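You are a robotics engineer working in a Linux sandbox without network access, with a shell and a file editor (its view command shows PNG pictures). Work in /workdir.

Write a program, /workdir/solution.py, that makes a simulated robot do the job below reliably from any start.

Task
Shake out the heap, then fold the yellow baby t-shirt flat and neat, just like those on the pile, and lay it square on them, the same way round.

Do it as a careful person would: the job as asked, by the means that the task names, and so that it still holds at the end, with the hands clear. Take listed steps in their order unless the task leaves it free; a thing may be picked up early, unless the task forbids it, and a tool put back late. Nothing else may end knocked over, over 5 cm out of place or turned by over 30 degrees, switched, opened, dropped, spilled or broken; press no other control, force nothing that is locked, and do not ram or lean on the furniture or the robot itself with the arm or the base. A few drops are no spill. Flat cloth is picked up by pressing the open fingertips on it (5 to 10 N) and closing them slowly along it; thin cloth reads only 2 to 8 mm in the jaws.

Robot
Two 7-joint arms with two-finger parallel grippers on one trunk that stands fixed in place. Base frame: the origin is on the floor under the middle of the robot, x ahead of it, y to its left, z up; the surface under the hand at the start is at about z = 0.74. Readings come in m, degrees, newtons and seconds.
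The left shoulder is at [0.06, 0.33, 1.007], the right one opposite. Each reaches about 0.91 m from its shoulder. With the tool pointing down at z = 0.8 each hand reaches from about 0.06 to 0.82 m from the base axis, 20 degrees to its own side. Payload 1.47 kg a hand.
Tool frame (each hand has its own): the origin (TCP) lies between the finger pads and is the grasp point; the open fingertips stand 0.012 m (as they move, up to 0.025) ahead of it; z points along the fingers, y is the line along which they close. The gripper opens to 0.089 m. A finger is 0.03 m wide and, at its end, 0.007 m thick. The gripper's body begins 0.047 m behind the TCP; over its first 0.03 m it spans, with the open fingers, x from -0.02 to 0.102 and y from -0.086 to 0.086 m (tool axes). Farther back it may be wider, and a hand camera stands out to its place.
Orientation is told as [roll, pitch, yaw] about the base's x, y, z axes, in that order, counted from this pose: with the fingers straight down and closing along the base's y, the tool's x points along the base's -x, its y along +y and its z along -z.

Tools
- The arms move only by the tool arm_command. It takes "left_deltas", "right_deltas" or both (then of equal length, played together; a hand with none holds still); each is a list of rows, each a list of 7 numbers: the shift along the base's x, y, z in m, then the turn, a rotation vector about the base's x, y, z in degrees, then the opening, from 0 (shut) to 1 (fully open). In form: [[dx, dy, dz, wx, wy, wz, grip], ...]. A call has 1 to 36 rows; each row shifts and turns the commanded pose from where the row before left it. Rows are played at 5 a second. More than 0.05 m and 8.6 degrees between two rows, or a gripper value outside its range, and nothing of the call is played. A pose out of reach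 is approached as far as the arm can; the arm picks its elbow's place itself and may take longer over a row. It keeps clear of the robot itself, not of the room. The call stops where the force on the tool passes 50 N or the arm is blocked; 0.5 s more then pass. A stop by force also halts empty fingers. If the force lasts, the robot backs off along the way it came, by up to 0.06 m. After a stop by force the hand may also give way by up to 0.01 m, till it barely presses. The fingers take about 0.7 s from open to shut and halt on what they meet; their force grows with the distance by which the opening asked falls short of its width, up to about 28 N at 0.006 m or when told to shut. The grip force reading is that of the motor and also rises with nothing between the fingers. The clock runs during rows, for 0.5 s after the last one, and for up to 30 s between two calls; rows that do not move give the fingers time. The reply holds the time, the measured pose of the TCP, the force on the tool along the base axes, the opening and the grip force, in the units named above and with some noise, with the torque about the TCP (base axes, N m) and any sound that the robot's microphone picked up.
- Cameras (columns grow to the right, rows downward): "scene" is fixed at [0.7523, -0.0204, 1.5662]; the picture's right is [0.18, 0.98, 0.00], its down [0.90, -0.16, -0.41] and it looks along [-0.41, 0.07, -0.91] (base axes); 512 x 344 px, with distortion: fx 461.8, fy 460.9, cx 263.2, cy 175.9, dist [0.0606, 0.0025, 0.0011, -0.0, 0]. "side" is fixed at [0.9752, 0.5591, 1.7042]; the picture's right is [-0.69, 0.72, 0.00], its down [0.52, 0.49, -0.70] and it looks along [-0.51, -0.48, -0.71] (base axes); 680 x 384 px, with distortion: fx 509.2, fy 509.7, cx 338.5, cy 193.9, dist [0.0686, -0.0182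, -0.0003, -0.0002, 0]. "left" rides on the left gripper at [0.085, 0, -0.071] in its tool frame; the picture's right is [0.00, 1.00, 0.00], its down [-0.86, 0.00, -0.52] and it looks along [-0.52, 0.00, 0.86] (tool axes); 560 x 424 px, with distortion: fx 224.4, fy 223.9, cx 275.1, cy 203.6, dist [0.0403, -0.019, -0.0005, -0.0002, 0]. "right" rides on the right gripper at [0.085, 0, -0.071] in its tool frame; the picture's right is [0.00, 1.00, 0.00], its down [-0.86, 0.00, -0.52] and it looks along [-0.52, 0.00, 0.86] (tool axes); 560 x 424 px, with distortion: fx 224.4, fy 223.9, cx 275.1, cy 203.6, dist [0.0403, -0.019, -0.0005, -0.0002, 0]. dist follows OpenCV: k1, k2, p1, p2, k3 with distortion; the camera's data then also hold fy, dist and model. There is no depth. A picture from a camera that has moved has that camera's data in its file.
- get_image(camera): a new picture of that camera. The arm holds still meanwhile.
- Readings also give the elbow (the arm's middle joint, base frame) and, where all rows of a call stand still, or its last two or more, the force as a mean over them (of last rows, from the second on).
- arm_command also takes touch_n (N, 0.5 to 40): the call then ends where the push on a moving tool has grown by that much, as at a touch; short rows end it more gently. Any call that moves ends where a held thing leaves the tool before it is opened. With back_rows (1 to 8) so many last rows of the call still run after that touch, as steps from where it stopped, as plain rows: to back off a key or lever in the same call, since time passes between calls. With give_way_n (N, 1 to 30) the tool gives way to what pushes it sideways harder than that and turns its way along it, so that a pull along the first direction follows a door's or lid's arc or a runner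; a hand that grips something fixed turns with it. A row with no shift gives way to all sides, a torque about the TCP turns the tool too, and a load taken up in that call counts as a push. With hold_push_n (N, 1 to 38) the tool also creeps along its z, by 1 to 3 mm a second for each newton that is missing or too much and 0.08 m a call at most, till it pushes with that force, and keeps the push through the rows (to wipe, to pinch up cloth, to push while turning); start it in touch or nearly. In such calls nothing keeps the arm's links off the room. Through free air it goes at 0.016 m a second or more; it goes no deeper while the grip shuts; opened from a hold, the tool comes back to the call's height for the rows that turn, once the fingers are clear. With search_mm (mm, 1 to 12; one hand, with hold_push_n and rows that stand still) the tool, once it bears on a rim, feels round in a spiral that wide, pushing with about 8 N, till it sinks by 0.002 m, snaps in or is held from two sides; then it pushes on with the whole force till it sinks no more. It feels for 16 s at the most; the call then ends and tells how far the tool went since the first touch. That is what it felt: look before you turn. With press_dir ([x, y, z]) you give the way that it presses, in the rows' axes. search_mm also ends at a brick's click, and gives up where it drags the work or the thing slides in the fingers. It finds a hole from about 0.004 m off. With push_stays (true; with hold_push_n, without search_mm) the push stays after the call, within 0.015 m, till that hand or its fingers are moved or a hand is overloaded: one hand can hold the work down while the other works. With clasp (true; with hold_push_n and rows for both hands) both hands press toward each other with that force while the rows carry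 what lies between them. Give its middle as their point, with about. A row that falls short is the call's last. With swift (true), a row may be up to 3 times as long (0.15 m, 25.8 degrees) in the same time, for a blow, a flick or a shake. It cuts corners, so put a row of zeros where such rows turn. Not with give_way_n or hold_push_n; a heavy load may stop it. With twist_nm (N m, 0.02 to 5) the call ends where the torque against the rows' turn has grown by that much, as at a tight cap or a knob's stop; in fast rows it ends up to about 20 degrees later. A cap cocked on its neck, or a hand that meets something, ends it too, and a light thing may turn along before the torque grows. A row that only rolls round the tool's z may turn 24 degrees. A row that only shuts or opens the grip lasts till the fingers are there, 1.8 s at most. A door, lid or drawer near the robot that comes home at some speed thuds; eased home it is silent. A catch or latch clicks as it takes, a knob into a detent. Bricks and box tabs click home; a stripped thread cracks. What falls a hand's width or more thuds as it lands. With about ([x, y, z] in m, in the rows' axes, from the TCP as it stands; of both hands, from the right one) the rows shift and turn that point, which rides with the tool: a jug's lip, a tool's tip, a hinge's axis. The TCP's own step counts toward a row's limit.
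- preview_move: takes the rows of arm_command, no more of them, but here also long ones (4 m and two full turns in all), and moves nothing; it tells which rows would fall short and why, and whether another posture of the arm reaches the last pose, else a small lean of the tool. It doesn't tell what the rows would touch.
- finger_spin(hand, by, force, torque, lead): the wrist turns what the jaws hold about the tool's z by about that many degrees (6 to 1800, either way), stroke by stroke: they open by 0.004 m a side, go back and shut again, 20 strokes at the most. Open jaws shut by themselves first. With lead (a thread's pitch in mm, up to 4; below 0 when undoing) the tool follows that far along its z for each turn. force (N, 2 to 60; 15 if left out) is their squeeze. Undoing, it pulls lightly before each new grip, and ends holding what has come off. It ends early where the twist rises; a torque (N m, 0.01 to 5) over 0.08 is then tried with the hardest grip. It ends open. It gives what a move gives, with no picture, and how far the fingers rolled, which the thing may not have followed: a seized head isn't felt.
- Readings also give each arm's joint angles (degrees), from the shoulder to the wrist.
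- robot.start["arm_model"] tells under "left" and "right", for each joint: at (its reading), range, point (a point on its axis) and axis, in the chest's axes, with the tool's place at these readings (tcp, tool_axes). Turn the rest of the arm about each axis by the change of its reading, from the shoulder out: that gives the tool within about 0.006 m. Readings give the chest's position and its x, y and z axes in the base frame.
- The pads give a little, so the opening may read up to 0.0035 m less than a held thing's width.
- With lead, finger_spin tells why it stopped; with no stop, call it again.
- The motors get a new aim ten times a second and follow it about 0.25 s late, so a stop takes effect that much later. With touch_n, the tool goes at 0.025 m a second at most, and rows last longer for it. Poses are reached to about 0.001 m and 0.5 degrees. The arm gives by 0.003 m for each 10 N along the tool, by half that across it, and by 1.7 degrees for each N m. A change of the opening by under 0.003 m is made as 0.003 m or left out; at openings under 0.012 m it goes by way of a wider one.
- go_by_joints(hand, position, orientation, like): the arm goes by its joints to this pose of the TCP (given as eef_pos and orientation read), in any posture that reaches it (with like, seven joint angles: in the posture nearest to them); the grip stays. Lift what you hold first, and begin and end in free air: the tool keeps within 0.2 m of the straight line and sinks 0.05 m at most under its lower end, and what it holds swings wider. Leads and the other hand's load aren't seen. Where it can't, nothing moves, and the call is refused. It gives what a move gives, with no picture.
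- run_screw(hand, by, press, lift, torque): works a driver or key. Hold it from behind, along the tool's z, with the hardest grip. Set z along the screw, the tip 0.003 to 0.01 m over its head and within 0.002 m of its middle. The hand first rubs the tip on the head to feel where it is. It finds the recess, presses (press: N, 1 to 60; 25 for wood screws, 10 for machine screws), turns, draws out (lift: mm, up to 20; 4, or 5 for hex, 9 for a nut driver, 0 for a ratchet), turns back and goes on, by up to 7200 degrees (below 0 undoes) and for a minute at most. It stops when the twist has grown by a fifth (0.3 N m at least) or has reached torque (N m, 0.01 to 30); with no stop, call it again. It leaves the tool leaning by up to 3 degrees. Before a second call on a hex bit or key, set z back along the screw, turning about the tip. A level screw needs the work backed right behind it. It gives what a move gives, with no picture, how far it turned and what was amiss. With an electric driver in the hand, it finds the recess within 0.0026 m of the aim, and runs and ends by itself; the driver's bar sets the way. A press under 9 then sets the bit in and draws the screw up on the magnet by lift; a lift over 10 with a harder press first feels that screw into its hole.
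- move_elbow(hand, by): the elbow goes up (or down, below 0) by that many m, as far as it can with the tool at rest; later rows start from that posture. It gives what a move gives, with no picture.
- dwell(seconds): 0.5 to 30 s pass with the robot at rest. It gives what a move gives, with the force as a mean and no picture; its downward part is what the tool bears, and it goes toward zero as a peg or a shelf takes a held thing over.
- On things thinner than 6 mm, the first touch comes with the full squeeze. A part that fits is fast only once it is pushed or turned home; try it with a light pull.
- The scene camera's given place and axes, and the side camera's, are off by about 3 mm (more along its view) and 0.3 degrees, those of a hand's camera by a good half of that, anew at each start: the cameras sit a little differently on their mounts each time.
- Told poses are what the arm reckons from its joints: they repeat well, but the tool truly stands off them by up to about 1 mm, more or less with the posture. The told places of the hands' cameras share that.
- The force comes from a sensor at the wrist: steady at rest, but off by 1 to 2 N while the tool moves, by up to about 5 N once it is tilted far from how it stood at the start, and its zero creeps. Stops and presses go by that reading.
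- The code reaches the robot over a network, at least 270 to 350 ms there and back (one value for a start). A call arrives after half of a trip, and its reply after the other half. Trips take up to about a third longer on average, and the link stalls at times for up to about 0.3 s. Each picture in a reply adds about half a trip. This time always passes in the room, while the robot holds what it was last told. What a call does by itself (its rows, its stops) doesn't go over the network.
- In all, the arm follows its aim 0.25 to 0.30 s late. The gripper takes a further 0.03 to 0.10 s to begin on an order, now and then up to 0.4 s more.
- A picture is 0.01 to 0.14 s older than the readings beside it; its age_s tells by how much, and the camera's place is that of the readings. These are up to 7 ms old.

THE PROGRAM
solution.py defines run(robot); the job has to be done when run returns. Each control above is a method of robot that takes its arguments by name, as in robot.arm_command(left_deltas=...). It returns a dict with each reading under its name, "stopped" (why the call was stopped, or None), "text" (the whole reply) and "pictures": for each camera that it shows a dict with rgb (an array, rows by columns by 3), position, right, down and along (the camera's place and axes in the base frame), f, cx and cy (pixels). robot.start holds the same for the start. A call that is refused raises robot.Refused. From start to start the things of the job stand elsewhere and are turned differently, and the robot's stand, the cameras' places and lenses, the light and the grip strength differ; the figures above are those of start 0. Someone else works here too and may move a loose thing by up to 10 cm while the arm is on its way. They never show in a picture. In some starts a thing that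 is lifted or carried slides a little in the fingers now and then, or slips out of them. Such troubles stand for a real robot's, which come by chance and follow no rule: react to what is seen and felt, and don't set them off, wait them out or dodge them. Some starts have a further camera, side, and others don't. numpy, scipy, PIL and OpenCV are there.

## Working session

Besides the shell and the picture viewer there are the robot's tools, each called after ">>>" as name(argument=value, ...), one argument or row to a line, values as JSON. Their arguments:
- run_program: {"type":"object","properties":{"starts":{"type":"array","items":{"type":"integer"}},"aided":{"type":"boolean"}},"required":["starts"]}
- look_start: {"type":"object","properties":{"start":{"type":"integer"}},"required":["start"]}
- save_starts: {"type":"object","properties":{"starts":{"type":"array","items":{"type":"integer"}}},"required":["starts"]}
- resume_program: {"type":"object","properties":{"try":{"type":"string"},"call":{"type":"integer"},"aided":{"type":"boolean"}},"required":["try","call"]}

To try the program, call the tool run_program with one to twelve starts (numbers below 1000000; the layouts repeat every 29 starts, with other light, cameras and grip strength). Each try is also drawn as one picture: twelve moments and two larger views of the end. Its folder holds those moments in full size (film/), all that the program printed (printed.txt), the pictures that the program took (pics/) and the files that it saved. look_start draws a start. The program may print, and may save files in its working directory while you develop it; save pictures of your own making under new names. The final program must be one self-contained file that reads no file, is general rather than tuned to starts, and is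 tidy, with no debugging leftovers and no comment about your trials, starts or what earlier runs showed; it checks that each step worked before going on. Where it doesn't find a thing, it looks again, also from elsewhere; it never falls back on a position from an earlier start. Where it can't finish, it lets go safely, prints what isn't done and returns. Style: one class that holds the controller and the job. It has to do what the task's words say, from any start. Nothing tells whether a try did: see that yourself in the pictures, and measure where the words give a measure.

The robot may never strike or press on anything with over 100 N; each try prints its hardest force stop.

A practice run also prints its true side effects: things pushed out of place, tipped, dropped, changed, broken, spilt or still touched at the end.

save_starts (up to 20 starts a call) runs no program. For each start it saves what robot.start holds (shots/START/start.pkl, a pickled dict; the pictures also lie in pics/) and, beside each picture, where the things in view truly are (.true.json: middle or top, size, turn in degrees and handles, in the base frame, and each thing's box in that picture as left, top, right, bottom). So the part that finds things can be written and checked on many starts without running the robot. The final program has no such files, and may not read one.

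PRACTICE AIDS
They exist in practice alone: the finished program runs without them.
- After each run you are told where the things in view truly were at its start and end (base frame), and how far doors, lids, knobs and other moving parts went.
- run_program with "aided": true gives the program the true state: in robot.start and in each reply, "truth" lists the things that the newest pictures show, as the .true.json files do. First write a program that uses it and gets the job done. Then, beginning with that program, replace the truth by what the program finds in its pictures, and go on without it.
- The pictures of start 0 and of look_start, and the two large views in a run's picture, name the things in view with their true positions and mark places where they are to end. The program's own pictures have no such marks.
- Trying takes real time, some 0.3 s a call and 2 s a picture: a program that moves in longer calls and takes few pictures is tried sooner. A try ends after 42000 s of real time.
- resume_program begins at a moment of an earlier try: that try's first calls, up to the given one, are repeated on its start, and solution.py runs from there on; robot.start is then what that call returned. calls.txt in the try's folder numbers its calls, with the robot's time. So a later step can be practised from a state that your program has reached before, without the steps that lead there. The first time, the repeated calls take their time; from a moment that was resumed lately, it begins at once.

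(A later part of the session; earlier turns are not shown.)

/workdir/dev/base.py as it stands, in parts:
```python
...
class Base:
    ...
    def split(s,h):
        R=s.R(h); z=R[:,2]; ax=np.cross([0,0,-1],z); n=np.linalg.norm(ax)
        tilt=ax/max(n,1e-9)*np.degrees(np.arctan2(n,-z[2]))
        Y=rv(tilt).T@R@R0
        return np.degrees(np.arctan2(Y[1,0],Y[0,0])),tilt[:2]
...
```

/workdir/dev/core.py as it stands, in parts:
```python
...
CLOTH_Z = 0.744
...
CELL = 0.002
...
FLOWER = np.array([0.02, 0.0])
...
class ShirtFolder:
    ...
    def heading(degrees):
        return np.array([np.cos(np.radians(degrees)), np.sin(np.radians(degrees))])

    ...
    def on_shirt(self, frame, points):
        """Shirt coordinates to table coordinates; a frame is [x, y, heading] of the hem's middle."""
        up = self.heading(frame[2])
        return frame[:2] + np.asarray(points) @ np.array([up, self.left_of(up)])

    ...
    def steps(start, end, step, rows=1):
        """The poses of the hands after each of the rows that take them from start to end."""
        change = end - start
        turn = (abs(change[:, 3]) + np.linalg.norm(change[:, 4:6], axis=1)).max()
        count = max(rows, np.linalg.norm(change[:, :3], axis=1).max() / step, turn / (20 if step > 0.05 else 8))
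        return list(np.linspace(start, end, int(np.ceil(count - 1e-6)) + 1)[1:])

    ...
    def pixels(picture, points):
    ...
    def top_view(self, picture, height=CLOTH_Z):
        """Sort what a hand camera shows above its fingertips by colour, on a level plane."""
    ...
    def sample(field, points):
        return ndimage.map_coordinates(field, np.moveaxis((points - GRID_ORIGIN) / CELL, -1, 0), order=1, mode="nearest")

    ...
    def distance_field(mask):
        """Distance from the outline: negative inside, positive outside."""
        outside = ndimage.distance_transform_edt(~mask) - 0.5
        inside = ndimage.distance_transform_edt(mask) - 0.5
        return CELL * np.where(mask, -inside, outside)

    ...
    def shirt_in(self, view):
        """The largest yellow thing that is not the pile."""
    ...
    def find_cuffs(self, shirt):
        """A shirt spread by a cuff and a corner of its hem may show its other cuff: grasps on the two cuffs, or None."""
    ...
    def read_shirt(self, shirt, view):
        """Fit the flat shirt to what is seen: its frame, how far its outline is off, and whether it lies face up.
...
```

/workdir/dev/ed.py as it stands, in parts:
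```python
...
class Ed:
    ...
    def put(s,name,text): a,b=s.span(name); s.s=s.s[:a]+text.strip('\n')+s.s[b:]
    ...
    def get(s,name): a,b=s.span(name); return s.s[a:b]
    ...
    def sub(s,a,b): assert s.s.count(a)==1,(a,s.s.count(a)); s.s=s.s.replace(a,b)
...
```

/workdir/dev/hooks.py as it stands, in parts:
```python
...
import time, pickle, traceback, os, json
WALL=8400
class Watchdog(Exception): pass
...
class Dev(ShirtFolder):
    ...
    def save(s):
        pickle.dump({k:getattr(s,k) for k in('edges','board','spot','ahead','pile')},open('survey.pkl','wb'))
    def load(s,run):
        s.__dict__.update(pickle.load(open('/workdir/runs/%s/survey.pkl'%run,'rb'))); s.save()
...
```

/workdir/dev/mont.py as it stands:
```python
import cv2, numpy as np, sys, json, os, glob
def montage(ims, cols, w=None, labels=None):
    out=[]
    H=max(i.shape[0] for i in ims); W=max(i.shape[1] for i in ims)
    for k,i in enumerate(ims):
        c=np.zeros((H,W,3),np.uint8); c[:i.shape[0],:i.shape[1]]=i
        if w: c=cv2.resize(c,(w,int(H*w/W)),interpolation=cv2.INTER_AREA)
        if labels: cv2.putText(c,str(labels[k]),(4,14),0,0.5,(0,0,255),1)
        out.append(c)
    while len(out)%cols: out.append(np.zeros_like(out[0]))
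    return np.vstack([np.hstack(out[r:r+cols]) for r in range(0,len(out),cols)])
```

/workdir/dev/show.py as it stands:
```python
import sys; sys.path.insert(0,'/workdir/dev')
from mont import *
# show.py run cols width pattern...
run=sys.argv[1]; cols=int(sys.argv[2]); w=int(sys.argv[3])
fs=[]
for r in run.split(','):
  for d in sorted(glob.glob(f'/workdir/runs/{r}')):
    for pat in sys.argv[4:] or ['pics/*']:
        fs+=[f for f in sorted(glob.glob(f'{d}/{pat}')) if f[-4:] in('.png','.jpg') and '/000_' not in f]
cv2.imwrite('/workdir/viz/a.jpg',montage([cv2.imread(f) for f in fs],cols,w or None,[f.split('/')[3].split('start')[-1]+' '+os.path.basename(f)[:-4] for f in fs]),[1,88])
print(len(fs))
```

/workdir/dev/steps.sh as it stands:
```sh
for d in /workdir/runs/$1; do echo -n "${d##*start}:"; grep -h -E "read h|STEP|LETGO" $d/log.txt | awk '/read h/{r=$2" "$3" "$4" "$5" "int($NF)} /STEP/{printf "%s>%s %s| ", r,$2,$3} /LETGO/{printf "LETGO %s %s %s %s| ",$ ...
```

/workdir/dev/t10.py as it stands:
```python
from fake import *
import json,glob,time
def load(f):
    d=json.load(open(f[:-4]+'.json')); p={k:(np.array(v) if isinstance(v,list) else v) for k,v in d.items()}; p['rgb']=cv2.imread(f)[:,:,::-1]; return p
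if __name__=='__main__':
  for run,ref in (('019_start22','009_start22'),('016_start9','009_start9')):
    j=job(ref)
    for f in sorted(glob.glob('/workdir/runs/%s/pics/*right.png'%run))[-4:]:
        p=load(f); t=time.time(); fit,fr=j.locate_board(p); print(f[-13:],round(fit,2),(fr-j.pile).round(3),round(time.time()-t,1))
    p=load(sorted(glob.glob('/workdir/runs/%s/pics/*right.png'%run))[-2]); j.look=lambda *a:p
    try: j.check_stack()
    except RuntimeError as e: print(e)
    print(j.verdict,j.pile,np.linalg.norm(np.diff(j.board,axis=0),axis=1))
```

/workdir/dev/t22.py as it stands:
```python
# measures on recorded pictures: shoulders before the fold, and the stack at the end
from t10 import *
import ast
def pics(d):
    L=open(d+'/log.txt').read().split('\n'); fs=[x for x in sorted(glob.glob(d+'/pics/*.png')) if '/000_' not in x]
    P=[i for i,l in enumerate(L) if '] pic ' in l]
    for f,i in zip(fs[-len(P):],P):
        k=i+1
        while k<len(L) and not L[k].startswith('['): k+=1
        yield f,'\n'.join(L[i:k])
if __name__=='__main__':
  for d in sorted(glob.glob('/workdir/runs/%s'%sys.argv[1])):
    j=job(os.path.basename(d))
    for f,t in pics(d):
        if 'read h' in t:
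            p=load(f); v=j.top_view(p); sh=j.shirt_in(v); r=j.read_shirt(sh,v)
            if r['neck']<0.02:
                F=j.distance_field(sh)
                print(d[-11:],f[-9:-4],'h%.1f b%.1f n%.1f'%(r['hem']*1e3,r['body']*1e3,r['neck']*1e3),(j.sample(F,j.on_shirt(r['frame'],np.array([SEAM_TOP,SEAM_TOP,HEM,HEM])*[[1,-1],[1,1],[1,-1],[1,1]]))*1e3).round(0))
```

```bash
cd /workdir/dev; ls ../runs/026_start47 ../runs/026_start37 | head -100; python3 show.py '026_start[34]7' 4 480 '*read*'
```

```text
../runs/026_start37:
calls.txt
film
film.png
log.txt
pics
printed.txt
solution.py
survey.pkl
v008_pinch.jpg
v008_read.jpg
v017_pinch.jpg
v026_pinch.jpg
v037_pinch.jpg
v037_read.jpg
v048_pinch.jpg
v048_read.jpg
v061_pinch.jpg
v061_read.jpg
v072_pinch.jpg
v072_read.jpg
v083_pinch.jpg
v083_read.jpg
v092_pinch.jpg
v101_pinch.jpg
v110_pinch.jpg
v121_pinch.jpg
v121_read.jpg
v134_pinch.jpg
v134_read.jpg

../runs/026_start47:
calls.txt
film
film.png
log.txt
pics
printed.txt
solution.py
survey.pkl
v008_pinch.jpg
v008_read.jpg
v017_pinch.jpg
v026_pinch.jpg
v037_pinch.jpg
v037_read.jpg
v048_pinch.jpg
v048_read.jpg
v059_pinch.jpg
v059_read.jpg
v072_pinch.jpg
v072_read.jpg
v081_pinch.jpg
v090_pinch.jpg
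v099_pinch.jpg
v110_pinch.jpg
v110_read.jpg
v121_pinch.jpg
v121_read.jpg
v132_pinch.jpg
v132_read.jpg
16
```

View /workdir/viz/a.jpg

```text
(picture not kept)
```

```bash
cd /workdir/dev; cat > t25.py <<'E'
from t22 import *
from multiprocessing import Pool
import pickle
def one(d):
    try: j=job(os.path.basename(d))
    except Exception as e: return []
    last=None; out=[]; away=False
    for f,t in pics(d):
        if 'read h' not in t: continue
        step=t.split('STEP ')[1].split()[0] if 'STEP' in t else None
        new=os.path.basename(d)>'026'
        away=new and last=='turn' and not away
        if last in('heap','cuffs') or (new and last=='turn'):
            j.to_collar=j.ahead*(1 if away else -1); p=load(f); v=j.top_view(p); sh=j.shirt_in(v)
            if sh is None: continue
            r=j.read_shirt(sh,v); fr=r['frame']; F=j.distance_field(sh)
            if r['hem']<0.005:
                strip=j.on_shirt(fr,np.stack(np.mgrid[0.05:0.30:CELL,-0.12:0.121:CELL],axis=-1))
                g=j.on_shirt(fr,np.stack(np.mgrid[0.30:0.05:-0.0015,0.14:-0.14:-0.0015],axis=-1))
                u,w=j.pixels(p,np.dstack([g,np.full(g.shape[:2],CLOTH_Z)])); im=cv2.remap(np.ascontiguousarray(p['rgb'][:,:,::-1]),u.astype('f4'),w.astype('f4'),cv2.INTER_CUBIC)
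                out.append(dict(name=d[-11:].replace('start','').strip('/')[1:],up=r['face_up'],light=j.sample(v['light'],strip),F=j.sample(F,strip),pink=j.sample((v['pink']&sh)*1.,strip),flower=(v['pink']&sh).sum()*CELL**2*1e4,im=im,neck=r['neck'],away=away))
        last=step
    return out
if __name__=='__main__':
    R=sum(Pool(4).map(one,sorted(glob.glob('/workdir/runs/'+sys.argv[1]))),[]); pickle.dump(R,open('/tmp/faces.pkl','wb')); print(len(R))
E
time python3 t25.py '02[0-6]_*'; cat > t26.py <<'E'
import pickle,numpy as np,cv2
from scipy import ndimage
R=pickle.load(open('/tmp/faces.pkl','rb'))
U=np.arange(0.05,0.30,.002)[:R[0]['light'].shape[0]]; V=np.arange(-.12,.121,.002)
ims=[]
for k,r in enumerate(R):
    im=r['im'].copy(); cv2.putText(im,'%d %s f%.1f u%d'%(k,r['name'],r['flower'],r['up']),(1,160),0,0.4,(0,0,0),1); ims.append(im)
ims+=[ims[0]*0]*(-len(ims)%10)
cv2.imwrite('/workdir/viz/a.jpg',np.vstack([np.hstack(ims[i:i+10]) for i in range(0,len(ims),10)]),[1,92])
E
python3 t26.py
```

```text
79
real	0m12.394s
user	0m21.748s
sys	0m2.019s
```

View /workdir/viz/a.jpg

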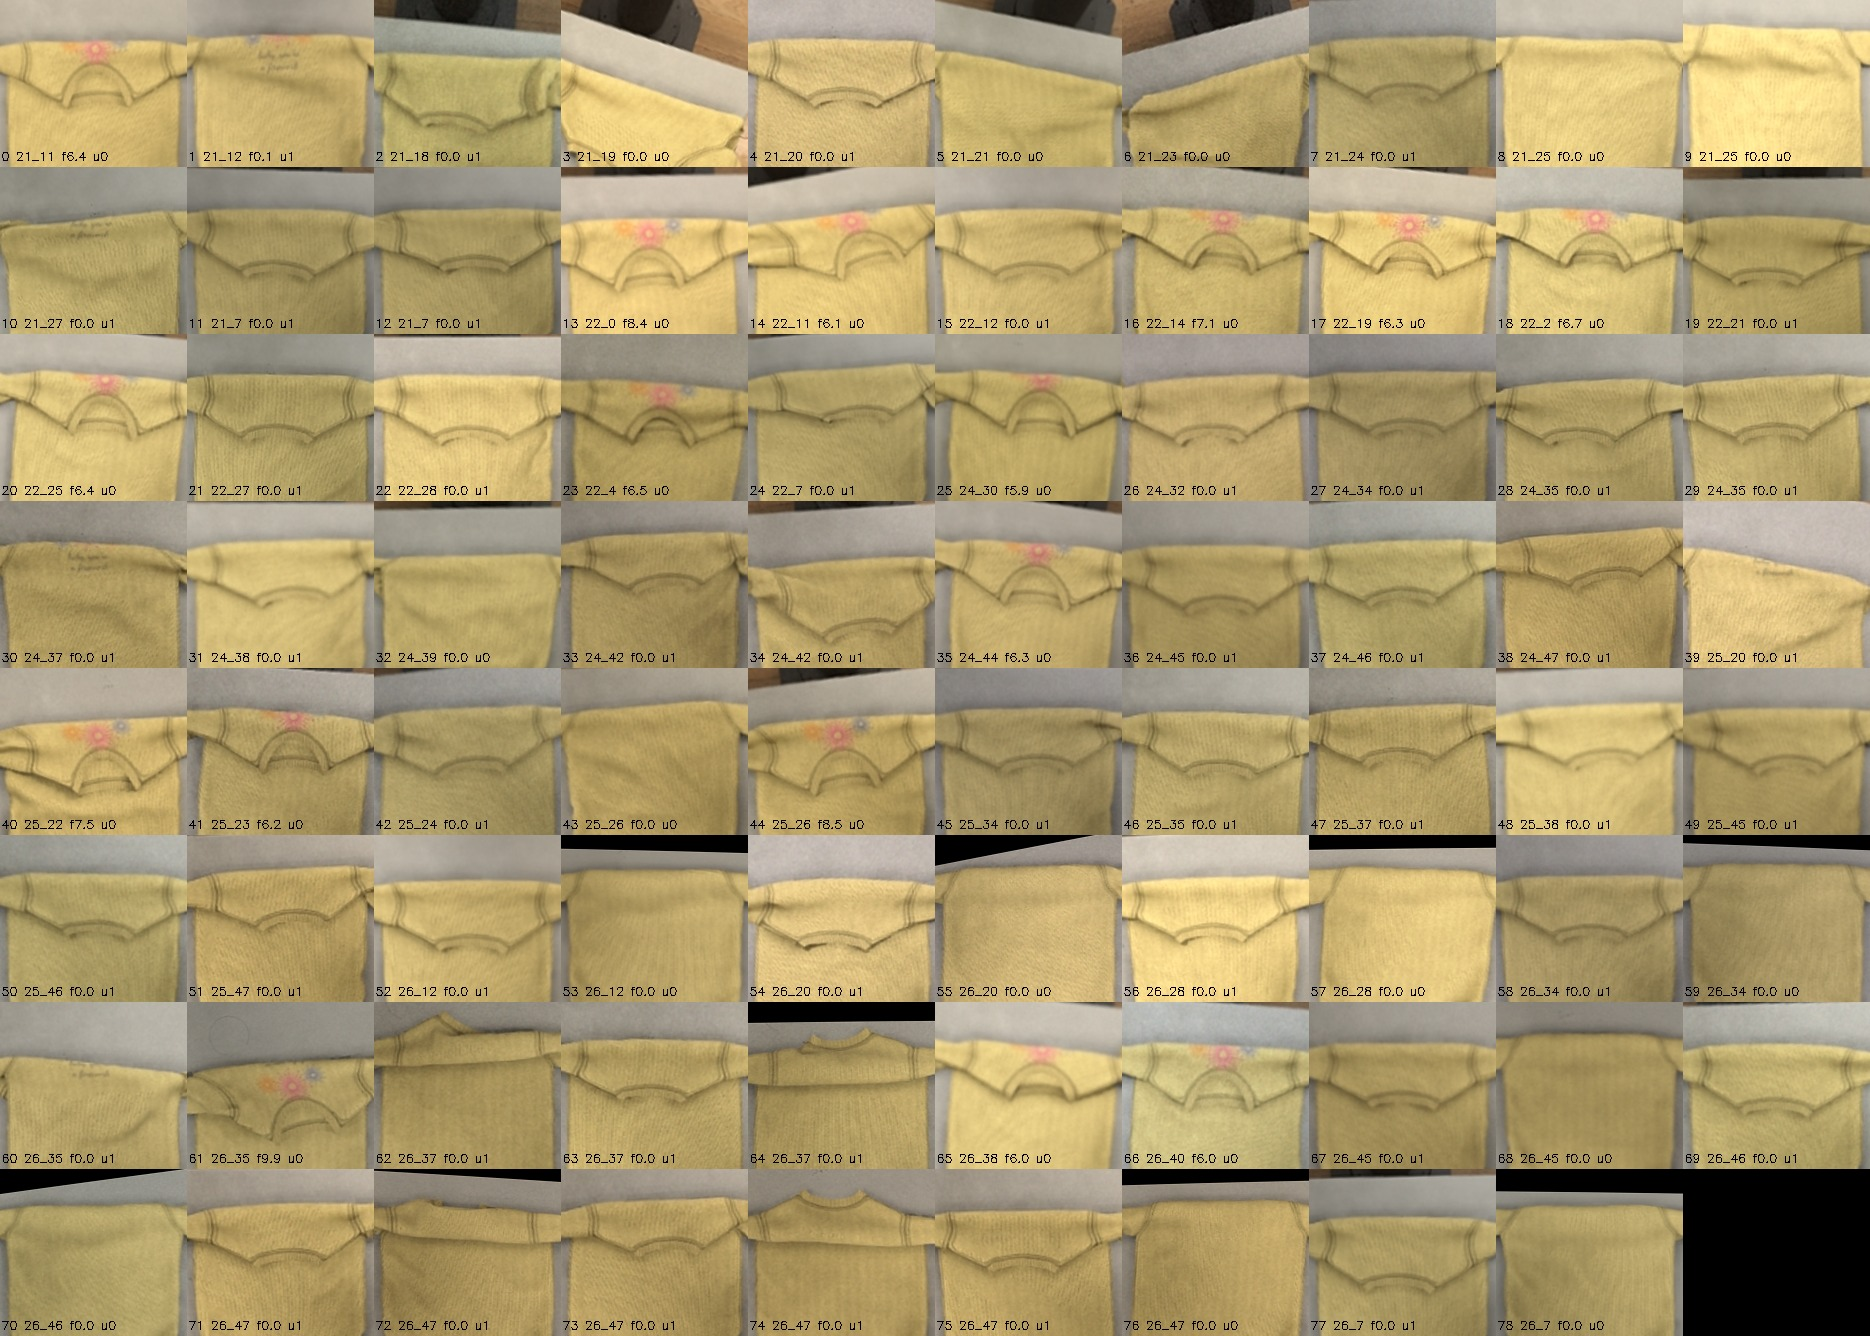

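```bash
cd /workdir/dev; cat > t27.py <<'E'
import pickle,numpy as np,cv2
from scipy import ndimage
R=pickle.load(open('/tmp/faces.pkl','rb'))
U=np.arange(0.05,0.301,.002)[:R[0]['light'].shape[0]]; V=np.arange(-.12,.121,.002)
for tol in (3,5):
  for pc in (15,25,40):
    S=[]
    for k,r in enumerate(R):
        L=(ndimage.grey_closing(r['light'],(5,1))-r['light'])*(r['F']<-0.006)
        L=ndimage.maximum_filter(L,(tol,1)); cols=np.where(abs(V)<0.1)[0]; best=0
        for s in np.linspace(-0.12,0.12,9):
            for u in np.where((U>0.175)&(U<0.23))[0]:
                best=max(best,np.percentile(L[np.round(u+s*V[cols]/.002).astype(int),cols],pc))
        S.append((int(best*1e3),k))
    print(tol,pc,sorted(S)[::-1][:12])
E
python3 t27.py
```

```text
3 15 [(74, 72), (72, 64), (56, 74), (54, 62), (11, 69), (10, 1), (8, 67), (8, 56), (7, 34), (7, 32), (7, 30), (7, 15)]
3 25 [(82, 72), (81, 64), (61, 74), (59, 62), (23, 24), (13, 69), (13, 9), (12, 56), (12, 30), (11, 1), (10, 75), (10, 67)]
3 40 [(92, 64), (88, 72), (68, 74), (66, 62), (59, 38), (58, 24), (55, 73), (48, 47), (47, 51), (46, 71), (36, 33), (21, 30)]
5 15 [(74, 72), (72, 64), (56, 74), (54, 62), (48, 24), (12, 69), (11, 23), (11, 9), (10, 15), (10, 1), (9, 38), (9, 34)]
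5 25 [(82, 72), (81, 64), (61, 74), (59, 62), (58, 38), (58, 24), (46, 73), (43, 51), (33, 33), (17, 23), (17, 9), (16, 69)]
5 40 [(92, 64), (88, 72), (84, 38), (81, 24), (73, 51), (71, 73), (71, 47), (68, 74), (67, 71), (67, 33), (66, 62), (48, 48)]
```

```bash
cd /workdir/dev; cat > t27.py <<'E'
import pickle,numpy as np,cv2
from scipy import ndimage
R=pickle.load(open('/tmp/faces.pkl','rb'))
U=np.arange(0.05,0.301,.002)[:R[0]['light'].shape[0]]; V=np.arange(-.12,.121,.002)
for size in ((5,1),(5,3),(5,5)):
    S=[];T=[]
    for k,r in enumerate(R):
        L0=(ndimage.grey_closing(r['light'],size)-r['light'])*(r['F']<-0.006)
        L=ndimage.maximum_filter(L0,(3,1)); cols=np.where(abs(V)<0.1)[0]; best=0
        for s in np.linspace(-0.12,0.12,9):
            for u in np.where((U>0.175)&(U<0.23))[0]:
                best=max(best,np.percentile(L[np.round(u+s*V[cols]/.002).astype(int),cols],15))
        S.append((int(best*1e3),k))
        if r['flower']<3: T.append((int(1e3*np.median(L0[(U>.089)&(U<.269)][:,abs(V)<.024].max(axis=0))),k,int(r['up'])))
    print(size,sorted(S)[::-1][:8]); print(sorted(T)[:26])
E
python3 t27.py; cat ed.py
```

```text
(5, 1) [(74, 72), (72, 64), (56, 74), (54, 62), (11, 69), (10, 1), (8, 67), (8, 56)]
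[(11, 68, 0), (12, 3, 0), (13, 53, 0), (15, 78, 0), (16, 5, 0), (16, 59, 0), (19, 32, 0), (20, 8, 0), (20, 57, 0), (22, 43, 0), (22, 76, 0), (28, 55, 0), (28, 70, 0), (30, 9, 0), (39, 6, 0), (59, 60, 1), (71, 48, 1), (74, 31, 1), (75, 1, 1), (82, 49, 1), (83, 47, 1), (84, 27, 1), (85, 15, 1), (85, 56, 1), (86, 2, 1), (86, 30, 1)]
(5, 3) [(74, 72), (74, 64), (60, 74), (54, 62), (12, 69), (10, 75), (10, 67), (10, 56)]
[(11, 68, 0), (13, 3, 0), (17, 5, 0), (18, 78, 0), (19, 53, 0), (21, 32, 0), (21, 57, 0), (21, 59, 0), (22, 8, 0), (25, 43, 0), (27, 76, 0), (28, 70, 0), (30, 55, 0), (34, 9, 0), (44, 6, 0), (65, 60, 1), (76, 48, 1), (78, 1, 1), (79, 31, 1), (84, 49, 1), (85, 15, 1), (85, 56, 1), (86, 27, 1), (88, 7, 1), (88, 47, 1), (89, 52, 1)]
(5, 5) [(77, 64), (75, 72), (63, 74), (57, 62), (16, 24), (14, 9), (12, 69), (11, 75)]
[(16, 68, 0), (18, 3, 0), (21, 32, 0), (22, 5, 0), (24, 78, 0), (25, 8, 0), (25, 53, 0), (28, 43, 0), (30, 57, 0), (30, 59, 0), (32, 55, 0), (32, 70, 0), (32, 76, 0), (38, 9, 0), (48, 6, 0), (75, 60, 1), (82, 31, 1), (84, 48, 1), (86, 27, 1), (88, 1, 1), (88, 49, 1), (89, 7, 1), (90, 52, 1), (91, 15, 1), (91, 42, 1), (94, 69, 1)]
import re
class Ed:
    def __init__(s,f='/workdir/dev/core.py'): s.f=f; s.s=open(f).read()
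    def span(s,name):
        m=re.search(r'(    @staticmethod\n)?    def %s\('%name,s.s); assert m,name
        n=re.compile(r'\n\n(    @staticmethod|    def |    # ---|\ndef )|\Z').search(s.s,m.end()); return m.start(),n.start()
    def put(s,name,text): a,b=s.span(name); s.s=s.s[:a]+text.strip('\n')+s.s[b:]
    def drop(s,name): a,b=s.span(name); s.s=s.s[:a]+s.s[b+2:]
    def get(s,name): a,b=s.span(name); return s.s[a:b]
    def after(s,name,text): a,b=s.span(name); s.s=s.s[:b]+'\n\n'+text.strip('\n')+s.s[b:]
    def sub(s,a,b): assert s.s.count(a)==1,(a,s.s.count(a)); s.s=s.s.replace(a,b)
    def save(s): open(s.f,'w').write(s.s)
```

```bash
cd /workdir/dev; cat > /tmp/e.py <<'E'
import sys; sys.path.insert(0,'/workdir/dev')
from ed import Ed
e=Ed()
e.put('shows_lines','''
    def shows_lines(self, view, field, frame):
        """Whether thin dark lines cross the middle of the shirt; a straight one from side to side is only a pleat."""
        def darkness(first, last, half_width, slope=0.0):
            u, v = np.mgrid[first:last:CELL, -half_width:half_width:CELL]
            places = self.on_shirt(frame, np.dstack([u + slope * v, v]))
            light = self.sample(view["light"], places)
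            return (ndimage.grey_closing(light, 5) - light) * (self.sample(field, places) < -0.006)

        bands = [ndimage.maximum_filter(darkness(0.17, 0.235, 0.1, slope), (3, 1)) for slope in np.linspace(-0.12, 0.12, 9)]
        pleated = np.percentile(bands, 15, axis=2).max() > 0.03
        return not pleated and np.median(darkness(0.09, 0.27, 0.024).max(axis=0)) > 0.06
''')
e.put('next_step','''
    def next_step(self, seen, steps):
        """What to do with the shirt as it lies, after the steps taken since it was last a heap."""
        lays, opened = steps.count("lay"), seen["neck"] < 0.025
        crosswise = self.heading(seen["frame"][2]) @ self.heading(265) > 0.9
        flat = seen["body"] < 0.0045 and seen["neck"] < 0.007
        if flat and crosswise and not seen["face_up"] and (seen["corners"] < 0.012 or lays >= 2):
            return "fold"
        if seen["hem"] < (0.006 if opened else 0.0045) and (steps or opened):
            if seen["face_up"] and (opened or steps[-1] != "turn over"):
                return "turn over" if not crosswise and steps.count("turn over") < 2 else "heap"
            return "lay" if lays < (4 if opened else 2) else "heap"
        if not steps or lays:
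            return "heap"
        if "cuffs" not in steps and self.find_cuffs(seen["shirt"]):
            return "cuffs"
        return "heap" if "untwist" in steps else "untwist"
''')
e.sub('if step == "turn":','if step in ("turn over", "untwist"):')
e.sub('        self.verdict = beyond, pink - FLOWER, askew\n','')
e.sub('        self.verdict += ([edge.max() - np.median(edge) for edge in (-right, left, -back)],)\n','')
e.sub('TIME_LIMIT = 1700\nTIME_TO_REDO = 700','TIME_LIMIT = 1250\nTIME_TO_REDO = 450')
e.sub('CUFF_TOP = (0.250, 0.208)\n','')
e.save()
E
python3 /tmp/e.py; sed -i 's/^WALL=8400/WALL=8400; CUFF_TOP=(0.250,0.208)/' hooks.py; python3 t25.py '02[0-6]_*'; python3 - <<'E'
import pickle
R=pickle.load(open('/tmp/faces.pkl','rb')); print([k for k,r in enumerate(R) if not r['up'] and r['flower']<3])
import re
s=open('/workdir/dev/core.py').read()
for n in re.findall(r'^([A-Z_]+) =',s,re.M)+re.findall(r'def (\w+)',s):
    if len(re.findall(r'\b%s\b'%n,s))<2: print('unused',n)
print(max(map(len,s.split('\n'))), sum(len(l)>130 for l in s.split('\n')))
E
cat t21.py; for r in 022 023 024 025; do sh steps.sh "${r}_*" | cut -c1-330; done
```

```text
79
[3, 5, 6, 8, 9, 24, 32, 43, 47, 48, 53, 55, 57, 59, 62, 63, 64, 68, 70, 71, 72, 74, 76, 78]
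unused __init__
unused run
142 6
# dry run of lay + folds with an ideal shirt for several spots
from t10 import *
import traceback
def ideal(j,frame):
    h=np.array([HEM,ARMPIT,(0.2,0.16),(0.28,0.155),SEAM_TOP,COLLAR,NAPE]); m=np.zeros(GRID.shape[:2],'u1')
    cv2.fillPoly(m,[np.round((j.on_shirt(frame,np.vstack([h,h[::-1]*[1,-1]]))-GRID_ORIGIN)/CELL)[:,::-1].astype('i4')],1); return m>0
if __name__=='__main__':
 for n in sys.argv[1].split(','):
  for up in (0,1):
    j=job('021_start'+n); j.robot.verbose=False; j.change_posture=lambda *a:None; j.follow_pile=lambda *a:None; j.picture=lambda h:None
    j.look(j.nearer_hand(j.spot),j.spot,0.48); print('==',n,up,j.spot.round(2)); j.robot.verbose=len(sys.argv)>2
    costs=[]; pp=j.plan_pinch
    def pinch(g,top=CLOTH_Z,drift=(0,0),either_way=True):
        costs.append(j.plan_pinch(g,top,either_way)[0]); return ShirtFolder.pinch(j,g,top,drift,either_way)
    j.pinch=pinch; worst=[]
    def move(ways,step=0.045,**k):
        P=np.array(j.plan(ways,step)); st=np.array([[j.stretch_of_arm(h,p[:3],p[4:6]) for h,p in zip(ways,m)] for m in P]); tw=np.array([[abs(p[3]-j.mid_yaw(h,p)) for h,p in zip(ways,m)] for m in P])
        if st.max()>0.648 or st.min()<0.2 or tw.max()>160: print('   ',traceback.extract_stack()[-3].name,traceback.extract_stack()[-2].name,st.min().round(3),st.max().round(3),tw.max().round())
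        worst.append(j.clearance(ways).min()); return ShirtFolder.move(j,ways,step,**k)
    j.move=move
    try:
        ac=j.left_of(j.ahead)
        if up:
          for t in (1,-1,1):
            j.pinch(j.pair(*[(j.spot-t*0.13*j.ahead+0.19*s*ac,j.unit(s*ac-0.3*t*j.ahead),0.052) for s in(1,-1)])); j.spread(t*j.ahead); j.look(j.nearer_hand(j.spot),j.spot,0.48)
        j.lay_by_hem(np.array([*(j.spot+(-.1 if up else .08)*j.ahead),180*(1-up)+j.angle(j.ahead)]))
        a,b=j.fingertips('left')[:2],j.fingertips('right')[:2]; fr=np.array([*(a+b)/2,j.angle(a-b)+(270 if up else 90)])
        r=dict(frame=fr,shirt=ideal(j,fr)); j.top_view=lambda *a:dict(cloth=r['shirt'])
        for s in(-1,1): j.fold_side(r,s,.081); p=j.on_shirt(fr,MIDDLE); j.look(j.nearer_hand(p),p,.38)
        j.fold_in_half(fr,0,0,.142); p=j.on_shirt(fr,(.245,0)); j.look(j.nearer_hand(p),p,.38)
        j.carry_to_pile(j.on_shirt(fr,(0.16,0)),j.heading(fr[2]),0.12); j.pat_down(); j.look('right',j.pile[:2],.42); j.look('left',j.spot,.48); j.pick_up(None,0); j.hang_and_trail('right')
    except RuntimeError as e: print(e,[f.name for f in traceback.extract_tb(e.__traceback__)])
    print('   pinch',costs,'gap',round(min(worst),3))
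0: h10.1 b54.2 n149.0 up0 215>heap t101| h10.7 b37.7 n103.5 up0 169>cuffs t206| h2.0 b30.3 n99.6 up0 183>hem t247| h1.5 b2.0 n2.9 up0 272>fold t284| 
11: h1.4 b27.5 n91.8 up0 175>hem t92| h1.4 b2.1 n3.4 up0 272>fold t130| 
12: h2.3 b25.8 n84.6 up1 184>hem t96| h2.3 b3.6 n5.8 up0 274>fold t135| 
14: h12.3 b40.0 n108.0 up0 195>cuffs t92| h2.0 b26.7 n87.7 up0 193>hem t124| h1.4 b1.4 n1.1 up0 271>fold t162| 
19: h12.6 b42.1 n116.2 up0 193>cuffs t101| h2.7 b29.0 n93.8 up0 190>hem t136| h1.2 b1.9 n2.6 up0 271>fold t173| 
2: h11.9 b43.5 n121.8 up0 181>cuffs t89| h2.3 b27.1 n88.3 up0 177>hem t122| h2.2 b2.3 n2.0 up0 257>fold t160| 
21: h9.8 b54.5 n166.4 up0 183>cuffs t92| h9.4 b71.4 n212.0 up0 169>heap t121| h9.2 b49.2 n139.5 up1 219>heap t230| h10.6 b45.6 n129.2 up1 179>cuffs t341| h0.9 b28.1 n95.3 up1 184>hem t381| h1.6 b2.6 n4.4 up0 277>fold t415| 
25: h13.0 b41.2 n112.2 up0 195>cuffs t99| h2.2 b25.6 n82.1 up0 189>hem t134| h2.1 b3.2 n4.4 up0 268>fold t171| 
27: h12.6 b56.2 n165.0 up0 184>cuffs t94| h8.1 b68.1 n204.2 up1 357>heap t129| h2.0 b24.6 n81.5 up1 183>hem t237| h1.8 b3.2 n6.2 up0 270>fold t271| 
28: h3.3 b26.0 n83.2 up1 179>hem t100| h3.5 b4.1 n5.1 up0 267>fold t138| 
4: h11.1 b38.3 n104.7 up0 191>cuffs t96| h4.2 b30.9 n96.4 up0 190>hem t135| h1.4 b1.4 n1.9 up0 270>fold t170| 
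7: h3.1 b22.6 n72.1 up1 173>hem t88| h2.2 b4.1 n6.6 up0 268>fold t123| 
7:
30: h12.1 b37.9 n103.3 up0 196>cuffs t102| h3.7 b26.0 n80.9 up0 186>hem t143| h1.6 b1.7 n1.7 up0 267>fold t178| h13.6 b32.7 n71.1 up0 235>cuffs t431| h10.0 b54.8 n158.8 up1 158>heap t462| 
32: h10.9 b49.2 n145.9 up0 176>cuffs t98| h2.0 b25.6 n85.1 up1 180>turn t130| h1.5 b2.7 n5.1 up0 274>hem t166| h2.1 b2.5 n3.1 up0 270>fold t206| 
34: h2.5 b23.7 n77.2 up1 181>turn t95| h2.7 b7.6 n18.2 up0 269>hem t131| h1.2 b2.2 n4.0 up0 268>fold t167| 
35: h10.2 b44.5 n128.3 up1 168>cuffs t96| h1.5 b27.5 n91.6 up1 174>turn t132| h1.1 b2.2 n3.9 up0 266>hem t169| h2.1 b2.2 n1.6 up0 263>fold t204| h11.6 b38.2 n101.4 up1 170>cuffs t456| h1.4 b25.7 n85.6 up1 173>turn t492| h1.3 b2.6 n5.0 up0 264>hem t527| h1.5 b2.2 n3.7 up0 264>fold t562| 
37: h1.4 b25.6 n85.4 up1 186>turn t96| h1.5 b2.8 n5.5 up0 271>hem t132| h2.0 b2.5 n3.6 up0 268>fold t163| 
38: h3.3 b25.3 n80.8 up1 184>turn t98| h3.0 b5.1 n7.9 up0 273>hem t134| h2.3 b3.3 n5.0 up0 270>hem t174| h1.8 b2.4 n3.9 up0 271>fold t213| h12.5 b34.7 n80.4 up0 235>cuffs t474| h10.7 b57.6 n166.5 up1 162>heap t508| 
39: h3.4 b31.8 n102.1 up1 183>turn t97| h3.5 b8.6 n21.1 up1 277>turn t136| h4.0 b6.3 n9.1 up1 202>turn t176| h3.3 b2.8 n2.5 up0 271>fold t212| 
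42: h2.5 b16.8 n52.7 up0 88>cuffs t94| h11.2 b54.2 n150.3 up1 150>heap t126| h2.6 b33.6 n109.7 up1 174>turn t245| h2.1 b3.1 n4.9 up0 269>hem t287| h1.7 b2.3 n3.7 up0 263>fold t325| 
44: h12.4 b40.9 n112.0 up0 196>cuffs t103| h3.4 b27.3 n85.3 up0 194>hem t137| h1.8 b1.8 n1.7 up0 271>fold t175| h8.2 b52.3 n152.3 up1 156>heap t440| 
45: h2.5 b26.8 n87.6 up1 170>turn t98| h2.4 b7.2 n18.6 up0 262>hem t136| h2.2 b3.2 n4.7 up0 262>hem t170| h1.7 b3.6 n6.1 up0 261>fold t202| h7.2 b54.7 n167.6 up1 1>cuffs t462| h11.8 b37.9 n102.3 up1 160>heap t499| 
46: h7.1 b12.5 n23.1 up0 249>cuffs t99| h3.3 b25.4 n80.6 up1 170>turn t134| h1.0 b2.7 n6.4 up0 261>hem t172| h1.1 b2.1 n3.0 up0 264>fold t209| 
47: h2.1 b20.8 n67.7 up1 174>turn t100| h2.4 b3.6 n5.3 up0 266>hem t141| h1.3 b2.7 n5.5 up0 268>hem t176| h1.5 b3.1 n5.5 up0 267>fold t218| LETGO trailing cloth was not| h26.9 b75.7 n185.9 up0 302>heap t433| LETGO hands would meet @| h31.1 b77.7 n181.8 up0 257>heap t481| LETGO trailing cloth was not| h31.1 b83.7 n198.9 up0 108>h
20: h2.6 b34.0 n110.9 up1 184>smooth t92| h3.1 b3.1 n2.5 up1 195>turn t131| h2.0 b4.3 n8.1 up0 263>lay t168| h2.5 b3.0 n3.4 up0 262>fold t202| 
22: h1.7 b30.6 n101.1 up0 176>lay t92| h2.2 b2.5 n3.2 up0 267>fold t130| h12.0 b58.7 n164.7 up1 202>heap t412| 
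23: h12.3 b39.0 n105.6 up0 186>cuffs t100| h2.3 b26.8 n87.0 up0 177>lay t136| h1.2 b1.4 n1.9 up0 256>fold t170| 
24: h11.8 b55.0 n150.0 up0 207>heap t104| h11.0 b49.4 n144.0 up0 174>cuffs t211| h2.3 b24.5 n80.5 up1 171>smooth t244| h3.2 b2.7 n1.5 up1 198>turn t279| h1.8 b3.4 n6.1 up0 264>lay t316| h2.3 b2.5 n3.0 up0 264>fold t358| 
26: h2.7 b15.9 n47.6 up0 261>lay t102| h1.3 b15.7 n52.0 up0 262>lay t135| h2.4 b15.3 n46.8 up0 173>heap t175| h10.9 b50.7 n151.1 up0 178>cuffs t294| h2.6 b30.3 n97.4 up0 169>lay t324| h1.9 b2.2 n2.0 up0 263>fold t359| 
34: h2.6 b25.0 n81.5 up1 180>smooth t100| h2.3 b2.3 n2.6 up1 199>turn t135| h2.3 b3.9 n6.5 up0 270>lay t170| h1.7 b2.6 n4.4 up0 269>fold t205| LETGO arm was stopped: stopped| h11.2 b54.3 n161.2 up1 183>heap t274| h10.4 b56.1 n169.2 up1 176>cuffs t361| h8.4 b68.9 n205.6 up1 357>heap t397| 
35: h9.7 b53.5 n149.0 up0 207>heap t96| h10.8 b40.0 n113.2 up1 189>cuffs t212| h1.4 b26.6 n88.5 up1 179>smooth t242| h1.8 b2.1 n2.7 up1 197>turn t276| h1.8 b3.2 n5.9 up0 264>lay t312| h1.5 b2.3 n4.4 up0 264>lay t348| h2.4 b2.9 n3.0 up0 263>fold t384| 
37: h12.0 b52.5 n154.3 up0 183>cuffs t97| h13.9 b57.2 n161.3 up1 316>heap t132| h10.7 b46.9 n137.7 up0 171>cuffs t244| h2.7 b24.0 n77.9 up1 177>smooth t287| h3.2 b2.7 n2.1 up1 203>turn t326| h1.6 b2.8 n5.5 up0 271>lay t358| h2.2 b2.7 n4.2 up0 268>lay t391| h3.3 b3.6 n4.1 up0 270>fold t422| 
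38: h3.3 b24.2 n77.0 up1 181>smooth t92| h1.7 b2.2 n3.9 up1 203>turn t129| h2.4 b7.0 n18.1 up0 274>lay t171| h1.6 b6.6 n18.8 up0 265>lay t206| h3.1 b2.8 n2.3 up0 271>fold t249| 
45: h4.0 b26.0 n81.5 up1 171>smooth t95| h1.3 b2.0 n3.2 up1 192>turn t131| h2.4 b6.2 n15.9 up0 260>lay t168| h2.1 b3.4 n6.1 up0 261>lay t204| h1.7 b2.7 n4.7 up0 259>fold t238| 
46: h8.2 b34.8 n92.1 up1 225>heap t90| h1.3 b23.3 n78.5 up1 175>smooth t204| h1.9 b2.4 n2.5 up1 193>turn t242| h1.1 b3.6 n8.1 up0 261>lay t272| h2.0 b2.9 n4.0 up0 266>fold t308| 
47: h3.0 b22.6 n71.9 up1 176>smooth t98| h1.0 b2.0 n3.5 up1 200>turn t132| h1.6 b6.9 n19.7 up0 268>lay t172| h2.5 b2.1 n1.8 up0 268>lay t212| h1.5 b2.0 n2.5 up0 262>fold t247| 
```

```bash
cd /workdir/dev; cat > /tmp/e.py <<'E'
import sys; sys.path.insert(0,'/workdir/dev')
from ed import Ed
e=Ed(); old=Ed('/workdir/dev/core_026.py')
e.put('shows_lines',old.get('shows_lines'))
e.sub('''        """What to do with the shirt as it lies, after the steps taken since it was last a heap."""''',
'''        """What to do with the shirt as it lies, after the steps taken since it was last a heap.
        A pleat can pass for lettering, so a shirt that was just turned over is turned back only if its flower shows."""''')
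e.save()
E
python3 /tmp/e.py; diff core.py core_026.py; python3 show.py '026_start[0-9]*' 5 380 '*end*'
```

```text
13,14c13,14
< TIME_LIMIT = 1250
< TIME_TO_REDO = 450
---
> TIME_LIMIT = 1700
> TIME_TO_REDO = 700
35a36
> CUFF_TOP = (0.250, 0.208)
852,853c853
<         """What to do with the shirt as it lies, after the steps taken since it was last a heap.
<         A pleat can pass for lettering, so a shirt that was just turned over is turned back only if its flower shows."""
---
>         """What to do with the shirt as it lies, after the steps taken since it was last a heap."""
860,861c860,861
<             if seen["face_up"] and (opened or steps[-1] != "turn over"):
<                 return "turn over" if not crosswise and steps.count("turn over") < 2 else "heap"
---
>             if seen["face_up"]:
>                 return "turn" if not crosswise and steps.count("turn") < 3 else "heap"
867c867
<         return "heap" if "untwist" in steps else "untwist"
---
>         return "heap" if "turn" in steps else "turn"
892c892
<                 if step in ("turn over", "untwist"):
---
>                 if step == "turn":
1075a1076
>         self.verdict = beyond, pink - FLOWER, askew
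1081a1083
>         self.verdict += ([edge.max() - np.median(edge) for edge in (-right, left, -back)],)
9
```

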